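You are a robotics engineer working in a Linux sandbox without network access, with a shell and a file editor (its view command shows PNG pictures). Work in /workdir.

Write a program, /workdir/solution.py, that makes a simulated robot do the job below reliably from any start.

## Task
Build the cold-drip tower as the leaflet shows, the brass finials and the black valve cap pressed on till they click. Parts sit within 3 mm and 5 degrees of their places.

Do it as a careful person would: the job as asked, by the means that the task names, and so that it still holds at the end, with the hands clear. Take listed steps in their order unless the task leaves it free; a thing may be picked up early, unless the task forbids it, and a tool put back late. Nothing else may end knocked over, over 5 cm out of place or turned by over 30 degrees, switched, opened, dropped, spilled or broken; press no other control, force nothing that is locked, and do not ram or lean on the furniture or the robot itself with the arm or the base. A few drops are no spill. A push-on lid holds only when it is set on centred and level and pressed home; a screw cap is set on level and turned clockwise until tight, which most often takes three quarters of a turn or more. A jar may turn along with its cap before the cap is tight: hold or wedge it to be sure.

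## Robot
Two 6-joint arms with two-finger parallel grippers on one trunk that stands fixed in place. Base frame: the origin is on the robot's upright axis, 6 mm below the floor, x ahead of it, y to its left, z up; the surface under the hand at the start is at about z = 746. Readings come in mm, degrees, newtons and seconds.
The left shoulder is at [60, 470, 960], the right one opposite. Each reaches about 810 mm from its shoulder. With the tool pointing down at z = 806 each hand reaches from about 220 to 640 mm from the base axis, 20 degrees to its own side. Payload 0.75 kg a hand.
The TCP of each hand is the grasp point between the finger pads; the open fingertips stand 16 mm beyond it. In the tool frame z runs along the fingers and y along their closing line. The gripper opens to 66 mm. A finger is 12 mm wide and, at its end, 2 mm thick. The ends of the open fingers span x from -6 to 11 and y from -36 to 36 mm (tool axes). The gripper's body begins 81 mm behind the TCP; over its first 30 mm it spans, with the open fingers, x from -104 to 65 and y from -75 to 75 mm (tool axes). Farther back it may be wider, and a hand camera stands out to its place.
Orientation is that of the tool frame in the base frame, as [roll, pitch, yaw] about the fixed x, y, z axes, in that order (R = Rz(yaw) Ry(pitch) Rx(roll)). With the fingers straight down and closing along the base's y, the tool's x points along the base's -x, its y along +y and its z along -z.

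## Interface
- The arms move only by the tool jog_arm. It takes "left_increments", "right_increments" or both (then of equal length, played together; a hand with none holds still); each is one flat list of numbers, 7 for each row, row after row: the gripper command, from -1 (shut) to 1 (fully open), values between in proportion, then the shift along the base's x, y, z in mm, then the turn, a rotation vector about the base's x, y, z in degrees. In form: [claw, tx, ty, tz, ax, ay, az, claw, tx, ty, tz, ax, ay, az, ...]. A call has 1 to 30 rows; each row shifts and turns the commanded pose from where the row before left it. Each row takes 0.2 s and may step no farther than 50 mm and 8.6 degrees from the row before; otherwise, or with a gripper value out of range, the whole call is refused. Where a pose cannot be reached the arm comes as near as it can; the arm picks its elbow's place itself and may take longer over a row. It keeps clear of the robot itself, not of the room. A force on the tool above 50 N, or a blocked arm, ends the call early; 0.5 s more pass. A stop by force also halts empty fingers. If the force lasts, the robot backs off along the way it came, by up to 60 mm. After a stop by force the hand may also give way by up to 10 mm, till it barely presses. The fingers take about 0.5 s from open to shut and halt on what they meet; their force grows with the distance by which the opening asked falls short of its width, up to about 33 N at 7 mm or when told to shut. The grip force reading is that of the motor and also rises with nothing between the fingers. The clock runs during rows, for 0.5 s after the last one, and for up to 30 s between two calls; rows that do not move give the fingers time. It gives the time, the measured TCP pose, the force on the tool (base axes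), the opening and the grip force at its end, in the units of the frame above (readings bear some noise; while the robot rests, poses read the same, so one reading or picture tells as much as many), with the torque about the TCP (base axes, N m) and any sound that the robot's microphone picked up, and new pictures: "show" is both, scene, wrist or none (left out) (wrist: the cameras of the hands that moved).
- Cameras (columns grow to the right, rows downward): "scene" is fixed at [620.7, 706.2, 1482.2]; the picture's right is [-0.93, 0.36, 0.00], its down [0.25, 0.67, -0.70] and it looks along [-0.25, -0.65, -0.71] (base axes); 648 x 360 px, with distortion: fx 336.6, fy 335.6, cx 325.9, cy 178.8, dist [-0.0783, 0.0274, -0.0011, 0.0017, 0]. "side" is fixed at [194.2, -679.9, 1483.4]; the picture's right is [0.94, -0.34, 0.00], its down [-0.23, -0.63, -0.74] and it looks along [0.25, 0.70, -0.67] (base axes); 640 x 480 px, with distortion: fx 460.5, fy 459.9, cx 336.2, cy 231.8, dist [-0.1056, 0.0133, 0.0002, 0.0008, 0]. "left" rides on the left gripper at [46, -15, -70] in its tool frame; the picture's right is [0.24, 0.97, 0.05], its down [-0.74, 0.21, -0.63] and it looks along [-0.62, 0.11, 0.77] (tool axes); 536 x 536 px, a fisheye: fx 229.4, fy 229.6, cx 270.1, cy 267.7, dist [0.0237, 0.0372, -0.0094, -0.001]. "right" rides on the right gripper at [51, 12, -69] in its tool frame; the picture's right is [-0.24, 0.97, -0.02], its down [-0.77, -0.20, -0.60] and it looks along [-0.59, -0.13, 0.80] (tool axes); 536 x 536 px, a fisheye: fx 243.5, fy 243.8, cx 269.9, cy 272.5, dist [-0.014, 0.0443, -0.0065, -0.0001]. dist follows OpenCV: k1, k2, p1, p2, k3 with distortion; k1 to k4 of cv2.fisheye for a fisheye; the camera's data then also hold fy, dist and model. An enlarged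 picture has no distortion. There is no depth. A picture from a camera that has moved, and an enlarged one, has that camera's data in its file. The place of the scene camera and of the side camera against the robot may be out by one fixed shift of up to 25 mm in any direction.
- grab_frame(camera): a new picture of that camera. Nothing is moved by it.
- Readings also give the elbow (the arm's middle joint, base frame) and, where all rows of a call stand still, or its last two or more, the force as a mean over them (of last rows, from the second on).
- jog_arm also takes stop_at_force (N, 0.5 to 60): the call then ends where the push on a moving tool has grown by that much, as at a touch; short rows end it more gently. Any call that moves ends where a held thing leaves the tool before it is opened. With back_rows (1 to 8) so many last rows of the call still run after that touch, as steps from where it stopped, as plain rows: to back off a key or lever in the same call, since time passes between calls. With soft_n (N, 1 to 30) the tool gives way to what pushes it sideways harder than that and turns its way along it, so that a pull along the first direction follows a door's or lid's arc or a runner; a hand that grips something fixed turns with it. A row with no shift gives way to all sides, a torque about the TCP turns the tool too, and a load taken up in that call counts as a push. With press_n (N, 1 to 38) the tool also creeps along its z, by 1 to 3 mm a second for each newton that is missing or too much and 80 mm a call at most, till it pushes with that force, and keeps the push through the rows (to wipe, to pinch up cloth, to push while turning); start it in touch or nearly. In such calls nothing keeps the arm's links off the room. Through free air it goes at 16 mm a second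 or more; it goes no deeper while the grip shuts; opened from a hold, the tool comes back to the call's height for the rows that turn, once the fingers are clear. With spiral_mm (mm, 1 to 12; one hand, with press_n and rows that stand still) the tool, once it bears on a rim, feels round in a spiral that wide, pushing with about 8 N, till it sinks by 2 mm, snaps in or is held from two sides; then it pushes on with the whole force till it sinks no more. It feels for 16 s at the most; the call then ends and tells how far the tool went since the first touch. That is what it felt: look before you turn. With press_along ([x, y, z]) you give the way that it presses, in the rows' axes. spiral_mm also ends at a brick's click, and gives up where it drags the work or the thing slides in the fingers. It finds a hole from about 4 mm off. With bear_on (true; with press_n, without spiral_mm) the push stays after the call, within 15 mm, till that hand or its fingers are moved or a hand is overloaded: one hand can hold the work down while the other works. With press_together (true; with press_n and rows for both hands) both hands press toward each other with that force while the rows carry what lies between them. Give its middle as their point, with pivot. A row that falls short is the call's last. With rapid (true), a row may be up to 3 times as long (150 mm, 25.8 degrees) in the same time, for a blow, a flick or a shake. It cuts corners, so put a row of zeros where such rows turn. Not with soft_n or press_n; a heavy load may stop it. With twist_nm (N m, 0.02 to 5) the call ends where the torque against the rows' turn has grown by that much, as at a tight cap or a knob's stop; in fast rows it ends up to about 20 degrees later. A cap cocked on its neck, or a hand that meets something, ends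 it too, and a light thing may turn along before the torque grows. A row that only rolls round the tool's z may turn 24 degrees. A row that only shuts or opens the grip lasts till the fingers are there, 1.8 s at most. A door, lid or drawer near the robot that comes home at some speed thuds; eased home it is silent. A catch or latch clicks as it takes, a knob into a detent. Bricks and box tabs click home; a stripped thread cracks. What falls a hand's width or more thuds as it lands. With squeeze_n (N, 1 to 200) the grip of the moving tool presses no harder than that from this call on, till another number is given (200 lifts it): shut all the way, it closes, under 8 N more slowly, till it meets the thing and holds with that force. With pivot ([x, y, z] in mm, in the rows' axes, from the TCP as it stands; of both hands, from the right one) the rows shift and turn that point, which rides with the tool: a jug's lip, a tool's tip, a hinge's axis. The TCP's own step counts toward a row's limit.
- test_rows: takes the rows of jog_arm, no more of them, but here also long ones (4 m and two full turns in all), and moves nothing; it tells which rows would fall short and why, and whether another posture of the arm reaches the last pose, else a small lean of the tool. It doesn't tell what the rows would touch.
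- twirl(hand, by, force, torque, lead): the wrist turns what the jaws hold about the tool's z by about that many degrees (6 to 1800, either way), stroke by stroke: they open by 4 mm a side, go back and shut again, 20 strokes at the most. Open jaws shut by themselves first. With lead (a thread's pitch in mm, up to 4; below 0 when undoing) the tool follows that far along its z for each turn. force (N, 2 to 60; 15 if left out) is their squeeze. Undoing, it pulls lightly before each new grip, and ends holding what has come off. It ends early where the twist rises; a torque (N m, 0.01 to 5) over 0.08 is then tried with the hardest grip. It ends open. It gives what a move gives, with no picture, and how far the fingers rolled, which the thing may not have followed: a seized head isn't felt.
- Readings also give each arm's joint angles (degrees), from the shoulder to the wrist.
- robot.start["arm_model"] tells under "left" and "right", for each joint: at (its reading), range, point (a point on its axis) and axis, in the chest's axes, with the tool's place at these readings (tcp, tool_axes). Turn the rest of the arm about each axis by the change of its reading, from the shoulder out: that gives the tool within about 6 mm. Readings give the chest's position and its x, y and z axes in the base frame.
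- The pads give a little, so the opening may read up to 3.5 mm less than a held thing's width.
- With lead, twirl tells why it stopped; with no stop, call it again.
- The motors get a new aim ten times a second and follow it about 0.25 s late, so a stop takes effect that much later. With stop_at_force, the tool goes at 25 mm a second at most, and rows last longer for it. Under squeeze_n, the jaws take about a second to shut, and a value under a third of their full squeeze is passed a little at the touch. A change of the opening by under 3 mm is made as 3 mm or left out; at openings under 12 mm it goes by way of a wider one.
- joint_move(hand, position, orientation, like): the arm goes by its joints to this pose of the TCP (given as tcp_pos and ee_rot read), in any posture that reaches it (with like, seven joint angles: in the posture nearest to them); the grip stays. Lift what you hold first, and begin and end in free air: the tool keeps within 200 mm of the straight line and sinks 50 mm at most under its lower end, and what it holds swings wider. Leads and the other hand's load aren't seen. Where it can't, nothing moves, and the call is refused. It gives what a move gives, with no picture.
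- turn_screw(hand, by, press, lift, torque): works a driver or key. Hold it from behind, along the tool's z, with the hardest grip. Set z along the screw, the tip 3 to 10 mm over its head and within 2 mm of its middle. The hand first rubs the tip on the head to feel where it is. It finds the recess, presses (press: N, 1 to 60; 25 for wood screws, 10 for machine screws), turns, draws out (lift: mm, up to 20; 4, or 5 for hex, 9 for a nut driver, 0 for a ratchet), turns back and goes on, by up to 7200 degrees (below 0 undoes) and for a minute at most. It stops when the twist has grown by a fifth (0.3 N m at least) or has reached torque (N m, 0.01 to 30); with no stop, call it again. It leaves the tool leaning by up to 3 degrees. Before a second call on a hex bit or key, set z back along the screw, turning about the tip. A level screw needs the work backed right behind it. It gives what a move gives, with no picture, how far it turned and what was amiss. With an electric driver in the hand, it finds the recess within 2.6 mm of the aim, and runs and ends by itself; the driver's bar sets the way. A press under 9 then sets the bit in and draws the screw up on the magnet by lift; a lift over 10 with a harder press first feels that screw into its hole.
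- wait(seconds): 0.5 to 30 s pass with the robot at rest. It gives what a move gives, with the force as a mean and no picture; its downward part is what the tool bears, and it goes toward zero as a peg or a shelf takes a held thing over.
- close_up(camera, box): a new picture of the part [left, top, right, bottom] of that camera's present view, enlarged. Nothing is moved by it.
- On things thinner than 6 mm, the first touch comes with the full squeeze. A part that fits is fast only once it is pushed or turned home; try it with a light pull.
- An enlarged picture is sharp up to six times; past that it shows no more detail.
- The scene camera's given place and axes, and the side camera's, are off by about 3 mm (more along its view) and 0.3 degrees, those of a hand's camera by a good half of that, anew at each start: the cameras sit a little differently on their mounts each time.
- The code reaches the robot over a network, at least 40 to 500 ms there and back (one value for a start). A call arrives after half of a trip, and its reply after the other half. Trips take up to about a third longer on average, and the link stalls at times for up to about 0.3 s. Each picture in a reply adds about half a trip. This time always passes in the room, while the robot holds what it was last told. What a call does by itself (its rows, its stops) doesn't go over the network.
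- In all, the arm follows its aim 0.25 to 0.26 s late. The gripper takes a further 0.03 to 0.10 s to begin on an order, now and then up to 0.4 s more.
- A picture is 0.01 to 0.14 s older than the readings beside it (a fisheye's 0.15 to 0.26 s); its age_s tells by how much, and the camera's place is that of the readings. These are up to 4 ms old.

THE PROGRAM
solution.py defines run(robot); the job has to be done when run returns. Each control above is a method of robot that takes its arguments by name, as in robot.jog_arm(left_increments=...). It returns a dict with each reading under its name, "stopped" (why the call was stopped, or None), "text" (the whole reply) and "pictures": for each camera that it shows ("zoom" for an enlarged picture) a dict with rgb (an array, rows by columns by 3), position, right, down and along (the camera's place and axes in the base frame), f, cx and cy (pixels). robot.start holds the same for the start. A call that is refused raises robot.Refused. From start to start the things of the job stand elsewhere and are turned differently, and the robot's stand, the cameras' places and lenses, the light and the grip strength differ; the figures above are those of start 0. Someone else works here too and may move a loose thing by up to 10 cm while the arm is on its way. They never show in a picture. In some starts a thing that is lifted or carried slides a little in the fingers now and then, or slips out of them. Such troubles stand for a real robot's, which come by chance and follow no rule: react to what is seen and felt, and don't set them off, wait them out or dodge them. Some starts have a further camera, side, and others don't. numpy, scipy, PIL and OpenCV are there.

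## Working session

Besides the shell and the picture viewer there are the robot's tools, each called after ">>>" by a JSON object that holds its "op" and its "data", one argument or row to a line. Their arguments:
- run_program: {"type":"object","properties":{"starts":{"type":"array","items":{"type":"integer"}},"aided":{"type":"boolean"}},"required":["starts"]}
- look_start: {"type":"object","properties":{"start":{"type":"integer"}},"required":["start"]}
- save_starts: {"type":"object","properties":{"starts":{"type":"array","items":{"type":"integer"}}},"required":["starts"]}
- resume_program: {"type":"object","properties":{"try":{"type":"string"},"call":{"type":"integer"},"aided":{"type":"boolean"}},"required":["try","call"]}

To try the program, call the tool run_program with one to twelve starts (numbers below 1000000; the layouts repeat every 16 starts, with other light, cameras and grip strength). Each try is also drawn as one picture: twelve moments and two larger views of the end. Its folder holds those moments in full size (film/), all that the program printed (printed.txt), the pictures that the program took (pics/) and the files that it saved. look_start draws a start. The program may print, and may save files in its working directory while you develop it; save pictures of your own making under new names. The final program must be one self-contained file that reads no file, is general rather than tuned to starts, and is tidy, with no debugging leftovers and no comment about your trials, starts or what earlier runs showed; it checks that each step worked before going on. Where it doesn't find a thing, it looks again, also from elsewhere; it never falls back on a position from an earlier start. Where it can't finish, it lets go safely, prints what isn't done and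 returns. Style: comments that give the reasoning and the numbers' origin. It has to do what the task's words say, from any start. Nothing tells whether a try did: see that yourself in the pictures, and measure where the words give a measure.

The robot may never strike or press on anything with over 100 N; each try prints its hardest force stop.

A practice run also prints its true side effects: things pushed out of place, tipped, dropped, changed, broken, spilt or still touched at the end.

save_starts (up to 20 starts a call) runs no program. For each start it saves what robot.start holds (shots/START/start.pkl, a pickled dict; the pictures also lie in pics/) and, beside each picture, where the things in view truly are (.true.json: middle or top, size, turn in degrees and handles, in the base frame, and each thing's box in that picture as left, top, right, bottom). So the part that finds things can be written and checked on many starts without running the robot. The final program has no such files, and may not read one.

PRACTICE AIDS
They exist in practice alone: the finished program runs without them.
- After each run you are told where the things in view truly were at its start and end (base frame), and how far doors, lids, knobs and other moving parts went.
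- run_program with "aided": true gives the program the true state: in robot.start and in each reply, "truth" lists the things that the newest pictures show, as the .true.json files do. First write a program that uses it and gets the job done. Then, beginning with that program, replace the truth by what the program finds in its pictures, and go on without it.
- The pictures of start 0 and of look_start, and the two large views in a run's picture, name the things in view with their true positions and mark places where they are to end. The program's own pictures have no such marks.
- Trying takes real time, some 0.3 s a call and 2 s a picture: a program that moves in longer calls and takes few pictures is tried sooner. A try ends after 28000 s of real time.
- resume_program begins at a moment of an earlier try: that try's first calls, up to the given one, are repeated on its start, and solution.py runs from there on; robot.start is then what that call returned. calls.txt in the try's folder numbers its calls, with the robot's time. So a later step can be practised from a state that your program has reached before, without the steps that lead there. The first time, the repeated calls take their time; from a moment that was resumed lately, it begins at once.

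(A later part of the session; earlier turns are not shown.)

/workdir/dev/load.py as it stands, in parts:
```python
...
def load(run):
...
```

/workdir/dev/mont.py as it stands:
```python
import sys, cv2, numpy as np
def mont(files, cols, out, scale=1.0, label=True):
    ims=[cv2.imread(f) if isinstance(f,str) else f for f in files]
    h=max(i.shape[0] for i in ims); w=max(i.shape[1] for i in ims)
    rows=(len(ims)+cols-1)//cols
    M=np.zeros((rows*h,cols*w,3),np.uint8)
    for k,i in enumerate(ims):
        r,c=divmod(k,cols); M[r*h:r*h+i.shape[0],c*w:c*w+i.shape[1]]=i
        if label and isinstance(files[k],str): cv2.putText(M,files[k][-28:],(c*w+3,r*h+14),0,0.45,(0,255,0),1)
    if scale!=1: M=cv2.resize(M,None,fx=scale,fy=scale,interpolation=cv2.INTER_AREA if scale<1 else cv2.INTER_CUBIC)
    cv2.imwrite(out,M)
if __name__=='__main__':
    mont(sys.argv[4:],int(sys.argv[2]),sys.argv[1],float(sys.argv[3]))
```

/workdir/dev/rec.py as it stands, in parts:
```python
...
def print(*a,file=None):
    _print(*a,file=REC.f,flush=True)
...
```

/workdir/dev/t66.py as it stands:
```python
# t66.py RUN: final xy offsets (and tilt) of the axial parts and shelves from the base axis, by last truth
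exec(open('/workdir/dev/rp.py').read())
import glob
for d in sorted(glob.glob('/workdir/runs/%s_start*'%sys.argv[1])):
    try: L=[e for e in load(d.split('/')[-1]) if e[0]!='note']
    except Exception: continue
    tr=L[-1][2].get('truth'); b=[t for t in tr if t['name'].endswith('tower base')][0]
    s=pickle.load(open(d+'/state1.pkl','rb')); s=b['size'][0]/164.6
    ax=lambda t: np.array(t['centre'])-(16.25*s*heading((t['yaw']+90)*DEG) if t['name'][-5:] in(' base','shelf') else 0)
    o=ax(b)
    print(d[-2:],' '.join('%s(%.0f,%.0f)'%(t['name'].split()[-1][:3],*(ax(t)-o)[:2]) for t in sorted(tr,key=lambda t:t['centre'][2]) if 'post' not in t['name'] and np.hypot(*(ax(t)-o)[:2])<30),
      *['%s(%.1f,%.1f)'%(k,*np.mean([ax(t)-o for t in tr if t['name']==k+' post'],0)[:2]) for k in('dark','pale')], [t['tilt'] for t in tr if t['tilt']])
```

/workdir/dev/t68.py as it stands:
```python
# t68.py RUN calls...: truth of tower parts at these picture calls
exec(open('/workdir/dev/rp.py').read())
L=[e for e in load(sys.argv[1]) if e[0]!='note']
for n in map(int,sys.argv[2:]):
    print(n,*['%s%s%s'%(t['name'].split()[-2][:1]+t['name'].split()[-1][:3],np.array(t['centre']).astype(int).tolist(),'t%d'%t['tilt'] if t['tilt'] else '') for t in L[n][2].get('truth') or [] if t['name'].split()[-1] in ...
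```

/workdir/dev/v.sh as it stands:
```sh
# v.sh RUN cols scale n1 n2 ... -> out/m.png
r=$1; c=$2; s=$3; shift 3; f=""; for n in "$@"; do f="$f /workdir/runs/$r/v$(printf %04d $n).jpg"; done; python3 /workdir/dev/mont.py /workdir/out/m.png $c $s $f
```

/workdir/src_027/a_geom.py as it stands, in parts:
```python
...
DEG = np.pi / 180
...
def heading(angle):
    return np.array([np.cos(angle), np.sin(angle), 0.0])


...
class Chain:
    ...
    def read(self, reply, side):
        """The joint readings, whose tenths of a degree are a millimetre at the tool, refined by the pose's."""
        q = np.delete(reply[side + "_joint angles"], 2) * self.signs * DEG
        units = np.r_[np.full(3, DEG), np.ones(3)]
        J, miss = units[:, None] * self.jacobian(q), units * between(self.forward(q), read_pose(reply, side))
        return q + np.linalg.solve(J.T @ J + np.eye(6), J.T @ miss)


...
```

```bash
cd /workdir && sed -n '/== step 19/,$p' runs/028_start53/trace.txt | tr -s ' ' | cut -c1-130 | grep -vE "near|route" | head -70
```

```text
== step 19 call 990
cap right lean 45 cost 2.5 inf
 #995 r cap q79 s100 u2 d3.9
 #997 r cap q81 s100 u1 d0.4
 at grasp [ 2.1 -0.7 1.6]
 opening 23.0 of 24.4
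 #1003 r cap q86 s82 u0 d0.8
 #1009 r lid q83 s74 u0 d1.0, stem q77 s23 u0 d0.1, cap q78 s75 u0 d1.2
 #1010 l lid q78 s60 u1 d0.5, stem q67 s21 u10 d0.4, cap q91 s66 u0 d0.6
 miss [-0.6 1. 30.1] tilt [0.2 0.1]
 #1012 r lid q84 s73 u0 d0.3, stem q70 s22 u0 d0.0, cap q79 s76 u0 d0.1
 #1013 l lid q76 s66 u0 d0.2, stem q64 s21 u9 d0.1, cap q90 s60 u0 d0.1
 down 6 [ 0.2 -0.3 1.1] [3.3 5.3 2.5]
 down 0 [1.5 0.5 1.5] [0.8 1.3 5.1]
 in [0.6 1.2 1.7] [-1.1 -2.3 3.9]
 #1022 l lid q75 s85 u0 d1.3, stem q67 s8 u1 d0.1!, cap q86 s100 u0 d1.6
 #1023 r lid q83 s64 u0 d0.4, stem q0 s2 u0 d0.0!, cap q69 s100 u1 d0.2
 left at [-0.2 -0.3 1.6 0.2 -0.3 0. ]
 #1025 r cap q73 s100 u0 d0.3
 press r 0 [0. 0.7 0.1] [4.9 5.5 5.1] 0
 press r 4 [-0.1 1.4 -0.8] [-2.8 -2.9 7.5] 0
 press r 8 [-2.4 1.8 -1.3] [-2.2 -0.7 14. ] 0
 press r 12 [-1.4 1.5 -1.4] [-0.1 0.2 17.3] 0
 press r 16 [-2.4 0.6 -1.5] [-3. -5.1 17.4] 0
 press r 20 [-4.8 3.5 -1.8] [-2.3 -1.6 23.1] 0
 #1040 l lid q72 s86 u0 d0.3, stem q67 s10 u3 d0.2!, cap q86 s100 u0 d0.4
 #1041 r lid q86 s65 u0 d0.2, stem q0 s0 u0 d0.0!, cap q67 s100 u1 d0.8
 left at [-0.7 0.5 1.5 0.4 -0.7 0. ]
 #1043 r cap q72 s100 u0 d0.1
 press r 0 [-0.9 -0. 0.1] [4. 4.2 3.4] 0
 press r 4 [-1.6 0.6 -0.9] [-1.5 -3. 7. ] 0
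 press r 8 [-0.5 2.4 -0.9] [ 2. 0.9 13. ] 0
 press r 12 [-2.7 -1.9 -1.1] [ 0.3 -0.2 9.9] 0
 press r 16 [-0.5 1.2 -1.2] [-3.7 -3.9 16.1] 0
 press r 20 [-1.8 -1.5 -1.4] [-0.3 -0.1 16.7] 0
 press r 24 [-1. 0.4 -1.6] [-3.9 -5.5 21.3] 0
 press r 28 [-1.8 0.5 -1.8] [-4.2 -6.2 28.9] 0
 press r 32 [-2. 0.1 -1.9] [-6. -7.4 31.6] 0
 press r 36 [-2.2 -0.3 -1.9] [-3. -5.2 34.6] 0
 press r 40 [-2.5 -0.4 -2.1] [-2.7 -6.5 38.2] 0
 #1063 l lid q74 s85 u0 d1.4, stem q65 s9 u2 d0.2!, cap q87 s100 u0 d0.8
 #1064 r lid q84 s64 u0 d0.3, stem q0 s0 u0 d0.0!, cap q69 s100 u2 d1.6
 left at [ 0.4 -0.8 1.5 0.1 -0.4 0. ]
 #1066 r cap q74 s100 u0 d0.1
 press r 0 [-0.3 -0.4 0.1] [3.8 4.1 3.4] 0
 press r 4 [-1.7 0.5 -0.4] [ 0.6 1.5 10.5] 0
 press r 8 [-1. 1.6 -0.9] [-1.1 -1.4 14. ] 0
 press r 12 [-2. 0.6 -0.9] [-0.2 -1. 10.1] 0
 press r 16 [-1.8 0.6 -1.4] [-2.3 -4.7 18. ] 0
 press r 20 [-2.3 0.7 -1.5] [-2.2 -3.4 22.4] 0
 press r 24 [-1.8 1.4 -1.5] [-4.3 -5.7 26.2] 0
 press r 28 [-2.7 0.6 -1.6] [ 2.8 4.2 29.2] 0
 press r 32 [-3.8 0.6 -1.8] [-6. -7.8 29.2] 0
 press r 36 [-4. 1. -1.8] [ 2.3 2.6 36.7] 0
 press r 40 [-5.5 0.6 -2.3] [-4.1 -6.5 36.3] 0
 press r 44 [-5.6 1.1 -2.4] [-6.8 -9.2 40.6] 0
 #1087 l lid q74 s85 u0 d0.8, stem q69 s11 u2 d0.2!, cap q85 s100 u0 d0.6
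 #1088 r lid q84 s63 u0 d0.2, stem q0 s0 u0 d0.0!, cap q68 s100 u1 d0.9
 left at [-0.3 0.2 1.5 -0.4 0.2 0. ]
 #1090 r cap q73 s100 u1 d0.3
 press r 0 [-0.1 -0.7 -0.1] [3.9 6.2 4.1] 0
 press r 4 [-0.9 0.3 -0.6] [-1.6 -1.5 6.5] 0
 press r 8 [ 0. -0.2 -1.1] [-1. -1.5 12.9] 0
 press r 12 [ 0.2 1. -1.4] [ 0.7 -0.4 18.5] 0
 press r 16 [-1.2 -0. -1.8] [-1.3 -2.8 19.3] 0
 press r 20 [-1. 0.5 -1.9] [ 0.5 -1.1 24.3] 0
 press r 24 [-1.9 0.3 -2. ] [-3.9 -5.8 22.8] 0
 press r 28 [-3.2 0.1 -2.2] [ 2.5 2.7 29.1] 0
 press r 32 [-4.2 0.4 -2.3] [-3.9 -7.2 30. ] 0
 press r 36 [-4.4 0.8 -2.4] [-2.3 -3.7 35.4] 0
```

```bash
cd /workdir && python3 dev/t66.py 028 | cut -c1-170; for s in 53 55 58 65; do sed -n '/== step 17/,/== step 18/p' runs/028_start$s/trace.txt | grep -E "offer|found|cost|TROUBLE" | tr -s ' ' | cut -c1-140; echo; done; sed -n '/    def identify/,/    def find(/p' src/e_kit.py
```

```text
50 bas(0,0) car(0,-0) she(1,-1) sie(2,-2) cyl(1,-1) dis(0,-1) she(1,-1) tan(1,-1) ste(1,-0) lid(2,-1) dark(0.5,-0.5) pale(0.5,-0.5) []
53 bas(0,0) car(1,1) she(1,1) sie(1,2) cyl(1,2) dis(2,2) she(1,1) tan(2,1) ste(3,1) lid(3,2) dark(0.7,0.0) pale(0.7,0.7) [180]
55 bas(0,0) car(-1,0) she(0,1) sie(-1,1) cyl(-1,0) dis(-2,0) she(0,1) tan(-0,2) ste(-0,2) lid(1,1) dark(0.1,0.7) pale(0.1,0.7) []
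58 bas(0,0) car(0,2) she(0,0) sie(-1,1) cyl(0,1) dis(0,2) she(-0,1) tan(0,1) ste(0,1) lid(0,2) dark(0.1,0.6) pale(0.8,0.6) []
60 bas(0,0) car(1,1) she(0,-0) cyl(-0,0) dark(0.2,0.1) pale(146.2,295.5) [124]
62 bas(0,0) car(0,-0) she(-0,-0) sie(1,-1) cyl(0,1) dis(1,1) she(1,-0) tan(1,1) ste(0,1) lid(1,-0) dark(0.1,-0.1) pale(0.1,-0.1) []
63 bas(0,0) car(-0,0) she(-0,0) sie(-0,-1) cyl(-0,-1) dis(-0,0) she(-0,0) tan(1,1) ste(-0,1) dark(-0.0,-0.5) pale(0.6,0.1) []
64 bas(0,0) car(-1,1) she(-1,-0) sie(0,0) cyl(0,0) dis(1,1) dark(-0.5,-0.2) pale(7.5,128.2) []
65 bas(0,0) car(-0,-0) she(0,0) sie(-0,1) cyl(-1,-0) dis(-1,1) she(-0,-1) tan(-0,-1) ste(-0,-0) lid(-0,-1) dark(-0.1,0.2) pale(0.3,0.2) []
stem left lean 60 cost 3.1 inf
TROUBLE stem dropped 867
 offer [639.6 127.2 753.7] [ 0.2 -1. 0. ] 57 27 52 33 61 44 44 50 62 23 27 51 61 42 61 28 57 25 37 48
 offer [469.7 164.5 771. ] [-0.6 -0.8 0. ] 66 61 68 63 61 65 68 63 31 30 55 62 37 67 63
 found [469.1 151.5 771.3] [-0.6 -0.8 0.1]
stem left lean 90 cost 17.9 inf
TROUBLE stem no free way 905
 offer [469.1 151.5 771.3] [-0.6 -0.8 0.1] 83 82 69 81 84 81 64 78
 found [394.9 42.1 778.9] [ 0.6 0.8 -0.1]
stem left lean 54 cost 5.8 inf

stem left lean 35 cost 2.7 inf
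TROUBLE stem dropped 736
 offer [476.6 216.8 751.6] [0.6 0.8 0. ] 83 87 81 87 81 86 79 86 79 87 82 87 81 86 79 86
 found [476.7 218. 751.1] [ 0.6 0.8 -0. ]
stem left lean 72 cost 8.7 inf
TROUBLE stem stopped in row 13 (left hand): the held thing left the tool; the commanded pose is now the measured one 772
 offer [476.9 218.2 751.6] [0.6 0.8 0. ] 83 88 82 88 82 87 83 88
 found [488.9 224.5 751.6] [ 0.6 0.8 -0. ]
stem left lean 72 cost 10.4 inf

stem left lean 55 cost 3.2 inf
TROUBLE stem dropped 855
 offer [636.4 187.8 758. ] [-0.5 -0.9 0. ] 84 85 84 85 80 82 77 82 80 78 84 80 82 81 82
 found [637. 187.3 756.8] [-0.5 -0.8 0. ]
stem left lean 81 cost 12.4 inf

stem left lean 35 cost 2.2 inf
TROUBLE stem dropped 736
 offer [533.5 177.4 736.2] [-0. 0. 1.] 12 5 13 5 13 5 10 6
 offer [457.8 251.6 752.3] [ 0.7 -0.7 0. ] 85 87 86 87 87 91 86 91 87 91 83 63 75 86 83 61 87 91 88 90
 found [538.7 180.9 752. ] [-0.8 0.6 -0. ]
stem left lean 72 cost 8.3 inf

    def identify(self, part, views, rivals):
        """Gives the part whichever of these poses, or the first turned end for end, best explains the pictures."""
        belief, outcomes = self.belief, []
        x, P = belief.x, belief.P
        if isinstance(part.shape, Turned):
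            rivals = rivals + [rivals[0] @ pose(UP * part.shape.height * belief.scale, rot([0, np.pi, 0]))]
        for T, propped in product(rivals, (False, True)):
            belief.x, belief.P, lengths = x.copy(), P.copy(), []
            self.put(part, T, spread(0, 0))
            part.link.loosen(part.slid(4, 3, 5 if propped else 0.8))
            for view in views:
                match = self.match(view, part)
                if match.share > 0.3 and match.quality:
                    self.accept(part, match)
                    lengths.append(match.evidence())
                    REC.offer(T, propped, match, lengths[-1]) #DEV
            if lengths and all(found > 1.6 * FAINT.get(part.kind, 0.35) * called for found, called in lengths):
                outcomes.append((np.sum(lengths, 0) @ [1, -0.3] * (1 - 0.1 * propped), part.link.anchor, belief.x, belief.P))
        part.found = part.identified = bool(outcomes)
        _, part.link.anchor, belief.x, belief.P = max(outcomes or [(0, rivals[0], x, P)], key=lambda outcome: outcome[0])

    def find(self, views, parts):
```

```bash
cd /workdir && sed -n '/== step 9/,$p' runs/028_start64/trace.txt | grep -E "offer|found|cost|TROUBLE|step|lost" | tr -s ' ' | cut -c1-140; python3 dev/t68.py 028_start64 485 | tr ' ' '\n' | tr -d '\n' | grep -o 'ppos[^a-z]*\(t[0-9]*\)\?' | tr '\n' ' '
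```

```text
== step 9 call 379
pale post left lean 20 cost 1.2 inf
== step 10 call 413
pale post left lean 20 cost 0.7 inf
TROUBLE pale post dropped 427
lost at [425.6 469.5 183.5]
 offer [465.4 602.7 752.8] [-0.9 0.3 0. ] 69 79 69 79 62 65 61 65 54 50 61 65 36 33 70 79 61 65 52 50
 found [465.1 601.7 751.6] [-0.9 0.4 0. ]
pale post left lean 90 cost 6.5 inf
== step 11 call 478
pale post left lean 25 cost 1.0 inf
TROUBLE pale post it is not where it was 485
 offer [424.6 356.9 758. ] [-0. -0. 1.] 48 54 49 54 31 40 25 49
 offer [427.5 355.5 758.9] [0. 0. 1.] 52 56 51 57 33 45 26 50
 offer [347.1 363.1 767.7] [-1. -0.2 0. ] 25 26 30 39 26 25 30 35 25 21 28 34 27 25 29 39
 offer [230.5 342.3 752.9] [ 0.1 -1. 0. ] 38 19 37 25 35 8 30 24 33 7 21 37 31 17 25 38 34 8 30 43
 offer [243.8 261.2 752.9] [-0.2 1. 0. ] 36 8 31 39 34 15 28 33
 offer [427.5 355.5 758.9] [0. 0. 1.] 52 57 52 57 33 43 36 20
 offer [255.4 353.5 767.7] [1. 0.1 0. ] 29 29 30 41 31 25 17 26 26 28 25 37 23 22 25 37 29 23 33 28
 offer [288.8 353.6 767.7] [1. 0.1 0. ] 28 32 29 28 27 20 19 24
 offer [346.1 351.1 767.7] [-1. -0.2 0. ] 25 25 29 41 27 25 28 28
 offer [418.9 259.5 767.7] [0.1 1. 0. ] 11 11 13 14 13 15 11 13
 offer [665.5 479.3 752.9] [ 0.1 -1. 0. ] 13 11 15 9 14 12 14 13 14 10 14 10 14 13 14 14 13 13 15 13
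 offer [670.8 430.6 752.9] [-0.1 1. 0. ] 13 13 13 12 14 13 13 13 13 10 14 15 14 13 13 13 13 10 13 7
 offer [645.8 189.6 752.9] [-0.1 1. 0. ] 46 42 37 27 29 45 32 22
 offer [702.6 -34.9 752.9] [-0.3 1. 0. ] 35 29 36 28 35 30 36 36 32 27 47 39 29 23 39 25 38 26 47 29
 offer [697.8 -70.7 752.9] [-0. 1. 0.] 27 32 39 33 45 41 44 49 31 39 34 40 22 19 45 33 31 23 29 47
 offer [ 432.7 -318.5 752.9] [-0.5 0.9 0. ] 61 62 48 67 67 61 74 78 65 69 52 60 68 45 63 64 58 63 57
 found [ 385.1 -210.7 753.2] [ 0.4 -0.9 0. ]
pale post None None cost inf inf
TROUBLE pale post no hand can take it and put it in 617
 offer [ 385.1 -210.7 753.2] [ 0.4 -0.9 0. ] 43 46 64 45 47 43
 offer [ 389.2 -226. 752.9] [ 0.4 -0.9 0. ] 58 61 51 55 58 55 47 47 60 70 50 42 62 69 53 56 55 66
 found [ 390.8 -225. 752.5] [ 0.4 -0.9 -0. ]
pale post None None cost inf inf
TROUBLE pale post no hand can take it and put it in 643
ppos[334,37,920] ppos[435,69,920] ppos[435,350,815]t 
```

```bash
cd /workdir && sed -n '/== step 11/,$p' runs/028_start64/trace.txt | head -5 | cut -c1-120; ls runs/028_start64/v04[89]*; sh dev/v.sh 028_start64 4 0.6 483 485 $(ls runs/028_start64/v04[89]* | sed -n 3,4p | grep -o '[0-9]*\.jpg' | sed 's/^0//; s/.jpg//'); grep -hE "^ +#[0-9]+ . pale [^,]*$" runs/02[478]_start*/trace.txt | awk '{print int(substr($4,2)/5)*5}' | sort -n | uniq -c | tr -s ' \n' ' '
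```

```text
== step 11 call 478
pale post left lean 25 cost 1.0 inf
   #483 l pale q58 s100 u1 d3.2
   #485 l pale q24 s100 u3 d0.6!
TROUBLE pale post it is not where it was 485
runs/028_start64/v0483.jpg
runs/028_start64/v0485.jpg
runs/028_start64/v0491.jpg
runs/028_start64/v0492.jpg
 2 10 1 20 3 45 2 50 9 55 25 60 45 65 77 70 57 75 47 80 9 85 
```

View /workdir/out/m.png

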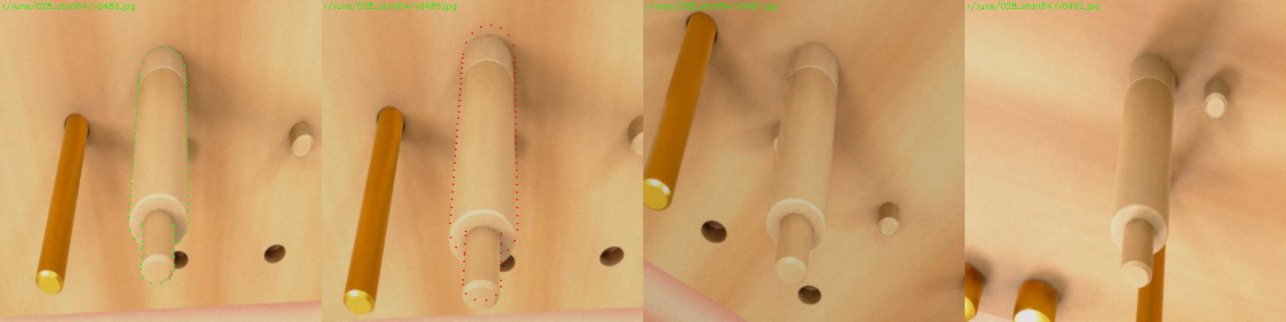

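```bash
cd /workdir; sed -n '/TROUBLE shelf dropped/,/does not go in/p' runs/028_start53/trace.txt | tr -s ' ' | sed 's/ dark q0 s[0-9] u0 d0.0!,//g' | cut -c1-150 | grep -vE "near|route" | head -36; echo ...;  sed -n '/does not go in/,/== step 6/p' runs/028_start53/trace.txt | tr -s ' ' | sed 's/ dark q0 s[0-9] u0 d0.0!,//g' | cut -c1-150 | grep -vE "near|route" | tail -13; python3 dev/t68.py 028_start53 $(grep -B12 "does not go in" runs/028_start53/trace.txt | grep -o "#[0-9]*" | tail -1 | tr -d '#')
```

```text
TROUBLE shelf dropped 234
lost at [373.1 294.6 187.4]
 offer [373. 292. 776.6] [0.1 0.1 1. ] 82 75 82 74
 #240 l shel q84 s100 u0 d0.1
 #241 l shel q76 s100 u0 d0.1
 found [375. 293.1 776.4] [0.1 0. 1. ]
shelf left lean 15 cost 0.4 inf
 #244 l shel q80 s94 u0 d1.0
 #246 l shel q80 s88 u1 d0.3
 at grasp [-0.7 0. 0.2]
 opening 21.3 of 21.9
 #252 l shel q82 s66 u0 d0.5
 #257 l base q75 s17 u1 d1.6, shel q77 s66 u0 d0.1
 #258 r dark q74 s77 u5 d2.6, base q34 s35 u0 d0.5!, dark q61 s63 u5 d1.7, dark q60 s36 u0 d0.1, shel q78 s65 u7 d1.7
 miss [-1.8 -1. 25. ] tilt [-0.1 -0.1]
 #260 l base q69 s17 u5 d0.9, shel q82 s66 u0 d0.1
 #261 r base q40 s38 u1 d0.4, dark q73 s74 u1 d0.2, dark q59 s61 u1 d0.1, dark q60 s26 u10 d0.5, shel q75 s61 u0 d0.2
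 down 20 [ 2. -1.5 4.9] [ 1.7 -2.4 7.5]
 down 20 [0.8 0.3 3.5] [-1.1 1.5 6.7]
stuck shelf [ 0.8 0.3 -2. ]
 #266 l base q60 s19 u2 d1.5, shel q81 s65 u1 d0.9
 #267 r base q39 s38 u0 d0.2, dark q68 s71 u35 d0.6, dark q50 s58 u4 d0.2, dark q1 s25 u0 d0.0!, shel q77 s62 u4 d0.5
 miss [ 1.7 0.9 -1.3] tilt [-2.5 2. ]
 #269 l base q73 s16 u5 d1.4, shel q81 s65 u0 d0.1
 #270 r base q40 s38 u0 d0.0, dark q71 s74 u17 d0.5, dark q63 s63 u1 d0.1, dark q58 s23 u25 d0.7, shel q79 s61 u1 d0.3
 down 20 [ 1.8 -1. 5.8] [0.5 0.2 4.4]
 down 20 [ 2.5 -1.7 5.6] [ 1.4 -1.6 8.7]
stuck shelf [ 2.5 -1.7 0.1]
 #277 l base q78 s16 u0 d0.5, shel q77 s65 u0 d0.1
 #278 r dark q66 s68 u1 d1.3, dark q77 s58 u3 d0.6, dark q78 s58 u6 d0.9, base q39 s23 u0 d0.1, shel q79 s79 u2 d0.6
 miss [ 0.1 0.9 34.7] tilt [-0.2 -0. ]
 #280 l base q68 s16 u3 d1.1, shel q77 s65 u0 d0.1
 #281 r dark q76 s65 u2 d0.4, dark q80 s65 u2 d0.2, base q39 s29 u1 d0.2, dark q65 s48 u0 d0.1, shel q79 s77 u1 d0.2
 down 20 [ 2.7 -2.5 5.7] [ 2.3 -3.4 8.9]
 down 20 [-1. -0.3 2.3] [-2. 5.1 6. ]
 down 13 [ 1.9 -2.9 7.6] [ 0.3 -1.4 8.7]
...
 #371 r dark q72 s80 u1 d1.0, base q46 s37 u2 d0.5, dark q58 s66 u3 d0.8, dark q59 s46 u0 d0.1, shel q80 s63 u8 d0.9
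 miss [ 4. 1.2 29.1] tilt [-0.4 -0.5]
 #373 l base q61 s19 u0 d0.1, shel q83 s65 u0 d0.1
 #374 r dark q73 s82 u0 d0.2, base q44 s38 u0 d0.1, dark q60 s67 u0 d0.1, dark q49 s32 u2 d0.2, shel q79 s61 u0 d0.1
 down 20 [-0.7 -0.3 1.3] [-0.5 -0.8 0.6]
 down 13 [-0.8 -0.6 -0.5] [ 1.2 -1.7 0.7]
 down 7 [-0.8 -0.1 -0.1] [ 0.3 -0.3 0.8]
 down 0 [-0.5 0.3 1.1] [-0.6 1.3 4.6]
 in [ 0.3 -0.5 1.1] [-4.4 6.6 2.9]
 #385 l base q57 s35 u0 d0.2, dark q88 s15 u1 d0.1, dark q53 s14 u0 d0.0, dark q44 s14 u1 d0.2, shel q74 s84 u0 d1.0
 #386 r dark q67 s72 u3 d0.9, base q44 s33 u0 d0.0, dark q65 s56 u0 d0.1, dark q80 s13 u0 d0.1, shel q74 s72 u4 d0.5
 left at [ 0. -0.8 0.2 0.2 -0.2 0.3]
== step 6 call 386
358 tbas[413, -5, 762] dpos[461, 12, 827] ppos[467, 338, 825] dpos[386, -77, 827] ppos[477, 286, 825] dpos[347, 32, 827] ppos[478, 250, 825] tshe[399, -21, 907] tshe[383, -340, 783]
```

```bash
cd /workdir && sed -n '/TROUBLE shelf dropped/,/== step 6/p' runs/028_start53/trace.txt | grep -E "near|down|stuck|miss" | tr -s ' ' | sed -E 's/(down [0-9]+ \[[^]]*\]) \[.* ([-0-9.]+) ?\]/\1 f\2/' | tr '\n' ' ' | sed 's/stuck shelf \[[^]]*\]/\n/g; s/\[ /[/g' | cut -c1-330; python3 - <<'E'
exec(open('/workdir/dev/rp.py').read())
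L=[e for e in load('028_start53') if e[0]!='note']
for n in range(256,387):
    tr=L[n][2].get('truth') or []
    if L[n][1].get('camera')=='right':
        t=[t for t in tr if t['name']=='tower shelf' and t['centre'][2]>850][0]; ax=np.array(t['centre'])-16.25*1.01*heading((t['yaw']+90)*DEG)
        print(n,np.round(ax-[397.6,-10.6,875+25.6],0),t['yaw'],t['tilt'],end=' | ')
E
grep -c "^stuck shelf" runs/02[478]_start*/trace.txt | awk -F: '{printf "%s ",$2}'
```

```text
 miss [-1.8 -1. 25. ] tilt [-0.1 -0.1]  near [1. 0.1 2.7]  down 20 [2. -1.5 4.9] f7.5  down 20 [0.8 0.3 3.5] f6.7 
  miss [1.7 0.9 -1.3] tilt [-2.5 2. ]  near [0.2 0.9 0.8]  down 20 [1.8 -1. 5.8] f4.4  down 20 [2.5 -1.7 5.6] f8.7 
  miss [0.1 0.9 34.7] tilt [-0.2 -0. ]  near [-0.6 0.3 1.3]  down 20 [2.7 -2.5 5.7] f8.9  down 20 [-1. -0.3 2.3] f6.  down 13 [1.9 -2.9 7.6] f8.7  down 13 [1.8 -2.8 7.4] f11.5 
  miss [1.5 -3.1 -5.8] tilt [-1.7 6.1]  near [0.3 -0.5 4.3]  down 20 [0.6 -1.5 7.3] f3.6  down 20 [0.3 -2.4 6.2] f7.4 
  miss [-0.5 -3.2 1.2] tilt [-0.2 0.2]  near [0.2 0.7 3.2]  down 20 [1.9 -1.3 6.7] f9.1  down 20 [0.9 -1.5 6.3] f9.7 
  miss [0.3 2.8 32.7] tilt [0.6 -0.9]  near [0.4 -1.2 3.8]  near [0.3 -1.1 3.6]  near [-1.1 -0.1 0.4]  near [0.9 0.8 1.6]  down 20 [1.3 -2.6 6.2] f9.2  down 20 [0.8 -2.9 5.9] f12.3 
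  miss [2. -5.8 0.5] tilt [0.1 -0.1]  near [0.8 1. 1. ]  near [-0.5 -1.8 4. ]  near [0.3 1.5 1.5]  near [-0.2 0.1 0.9]  down 20 [1.6 -2.1 6.3] f9.9  down 20 [0.1 -0.3 3.2] f7.3 
  miss [-0.8 1.2 -1.9] tilt [0.7 -3.3]  near [-0.6 -0.3 4.3]  down 20 [1.5 -3.1 4.4] f8.2  down 20 [1.5 -2.2 4.4] f7.1 
  miss [-1.8 -7.9 -0.2] tilt [-1.5 1.7]  near [0. -1.6 2.2]  near [-0.7 0. 3.2]  down 20 [0.8 -1.2 6.6] f9.1  down 20 [1.2 -1.7 6.7] f11.4 
  miss [4. 1.2 29.1] tilt [-0.4 -0.5]  near [0. 0.1 1.2]  down 20 [-0.7 -0.3 1.3] f0.6  down 13 [-0.8 -0.6 -0.5] f0.7  down 7 [-0.8 -0.1 -0.1] f0.8  down 0 [-0.5 0.3 1.1] f4.6 
258 [-1. -1. 24.] 170.0 0 | 261 [ 0. -2.  9.] 170.0 0 | 267 [ 2. -0. -1.] 170.0 3 | 270 [ 2. -1. 10.] 169.0 0 | 278 [ 1.  1. 34.] 170.0 0 | 281 [ 2. -0. 11.] 170.0 0 | 289 [ 3. -2. -5.] 170.0 6 | 292 [3. 1. 9.] 170.0 1 | 298 [ 3. -1.  0.] 169.0 0 | 301 [ 2.  1. 10.] 170.0 0 | 309 [ 2.  2. 32.] 170.0 1 | 312 [ 3. -0. 11.] 170.0 0 | 328 [ 2. -4.  0.] 170.0 0 | 331 [-1.  1.  8.] 170.0 0 | 346 [ 0.  2. -4.] 170.0 3 | 349 [ 1. -0.  9.] 171.0 1 | 355 [ 3. -2. -1.] 171.0 2 | 358 [4. 6. 6.] 171.0 0 | 371 [ 5.  1. 28.] 170.0 0 | 374 [ 3. -0. 13.] 170.0 0 | 386 [  0.  -1. -26.] 170.0 0 | 0 0 0 0 0 0 0 0 1 2 1 4 0 0 0 0 0 0 0 1 3 0 10 0 0 0 0 0 0 0 
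```

```bash
cd /workdir && wc -l src/*.py && ls runs | tail -12
```

```text
   195 src/a_geom.py
   278 src/b_shapes.py
   170 src/c_belief.py
   256 src/d_vision.py
   379 src/e_kit.py
   156 src/f_arm.py
   373 src/g_plan.py
   545 src/h_job.py
  2352 total
027_start56
027_start57
027_start61
028_start50
028_start53
028_start55
028_start58
028_start60
028_start62
028_start63
028_start64
028_start65
```

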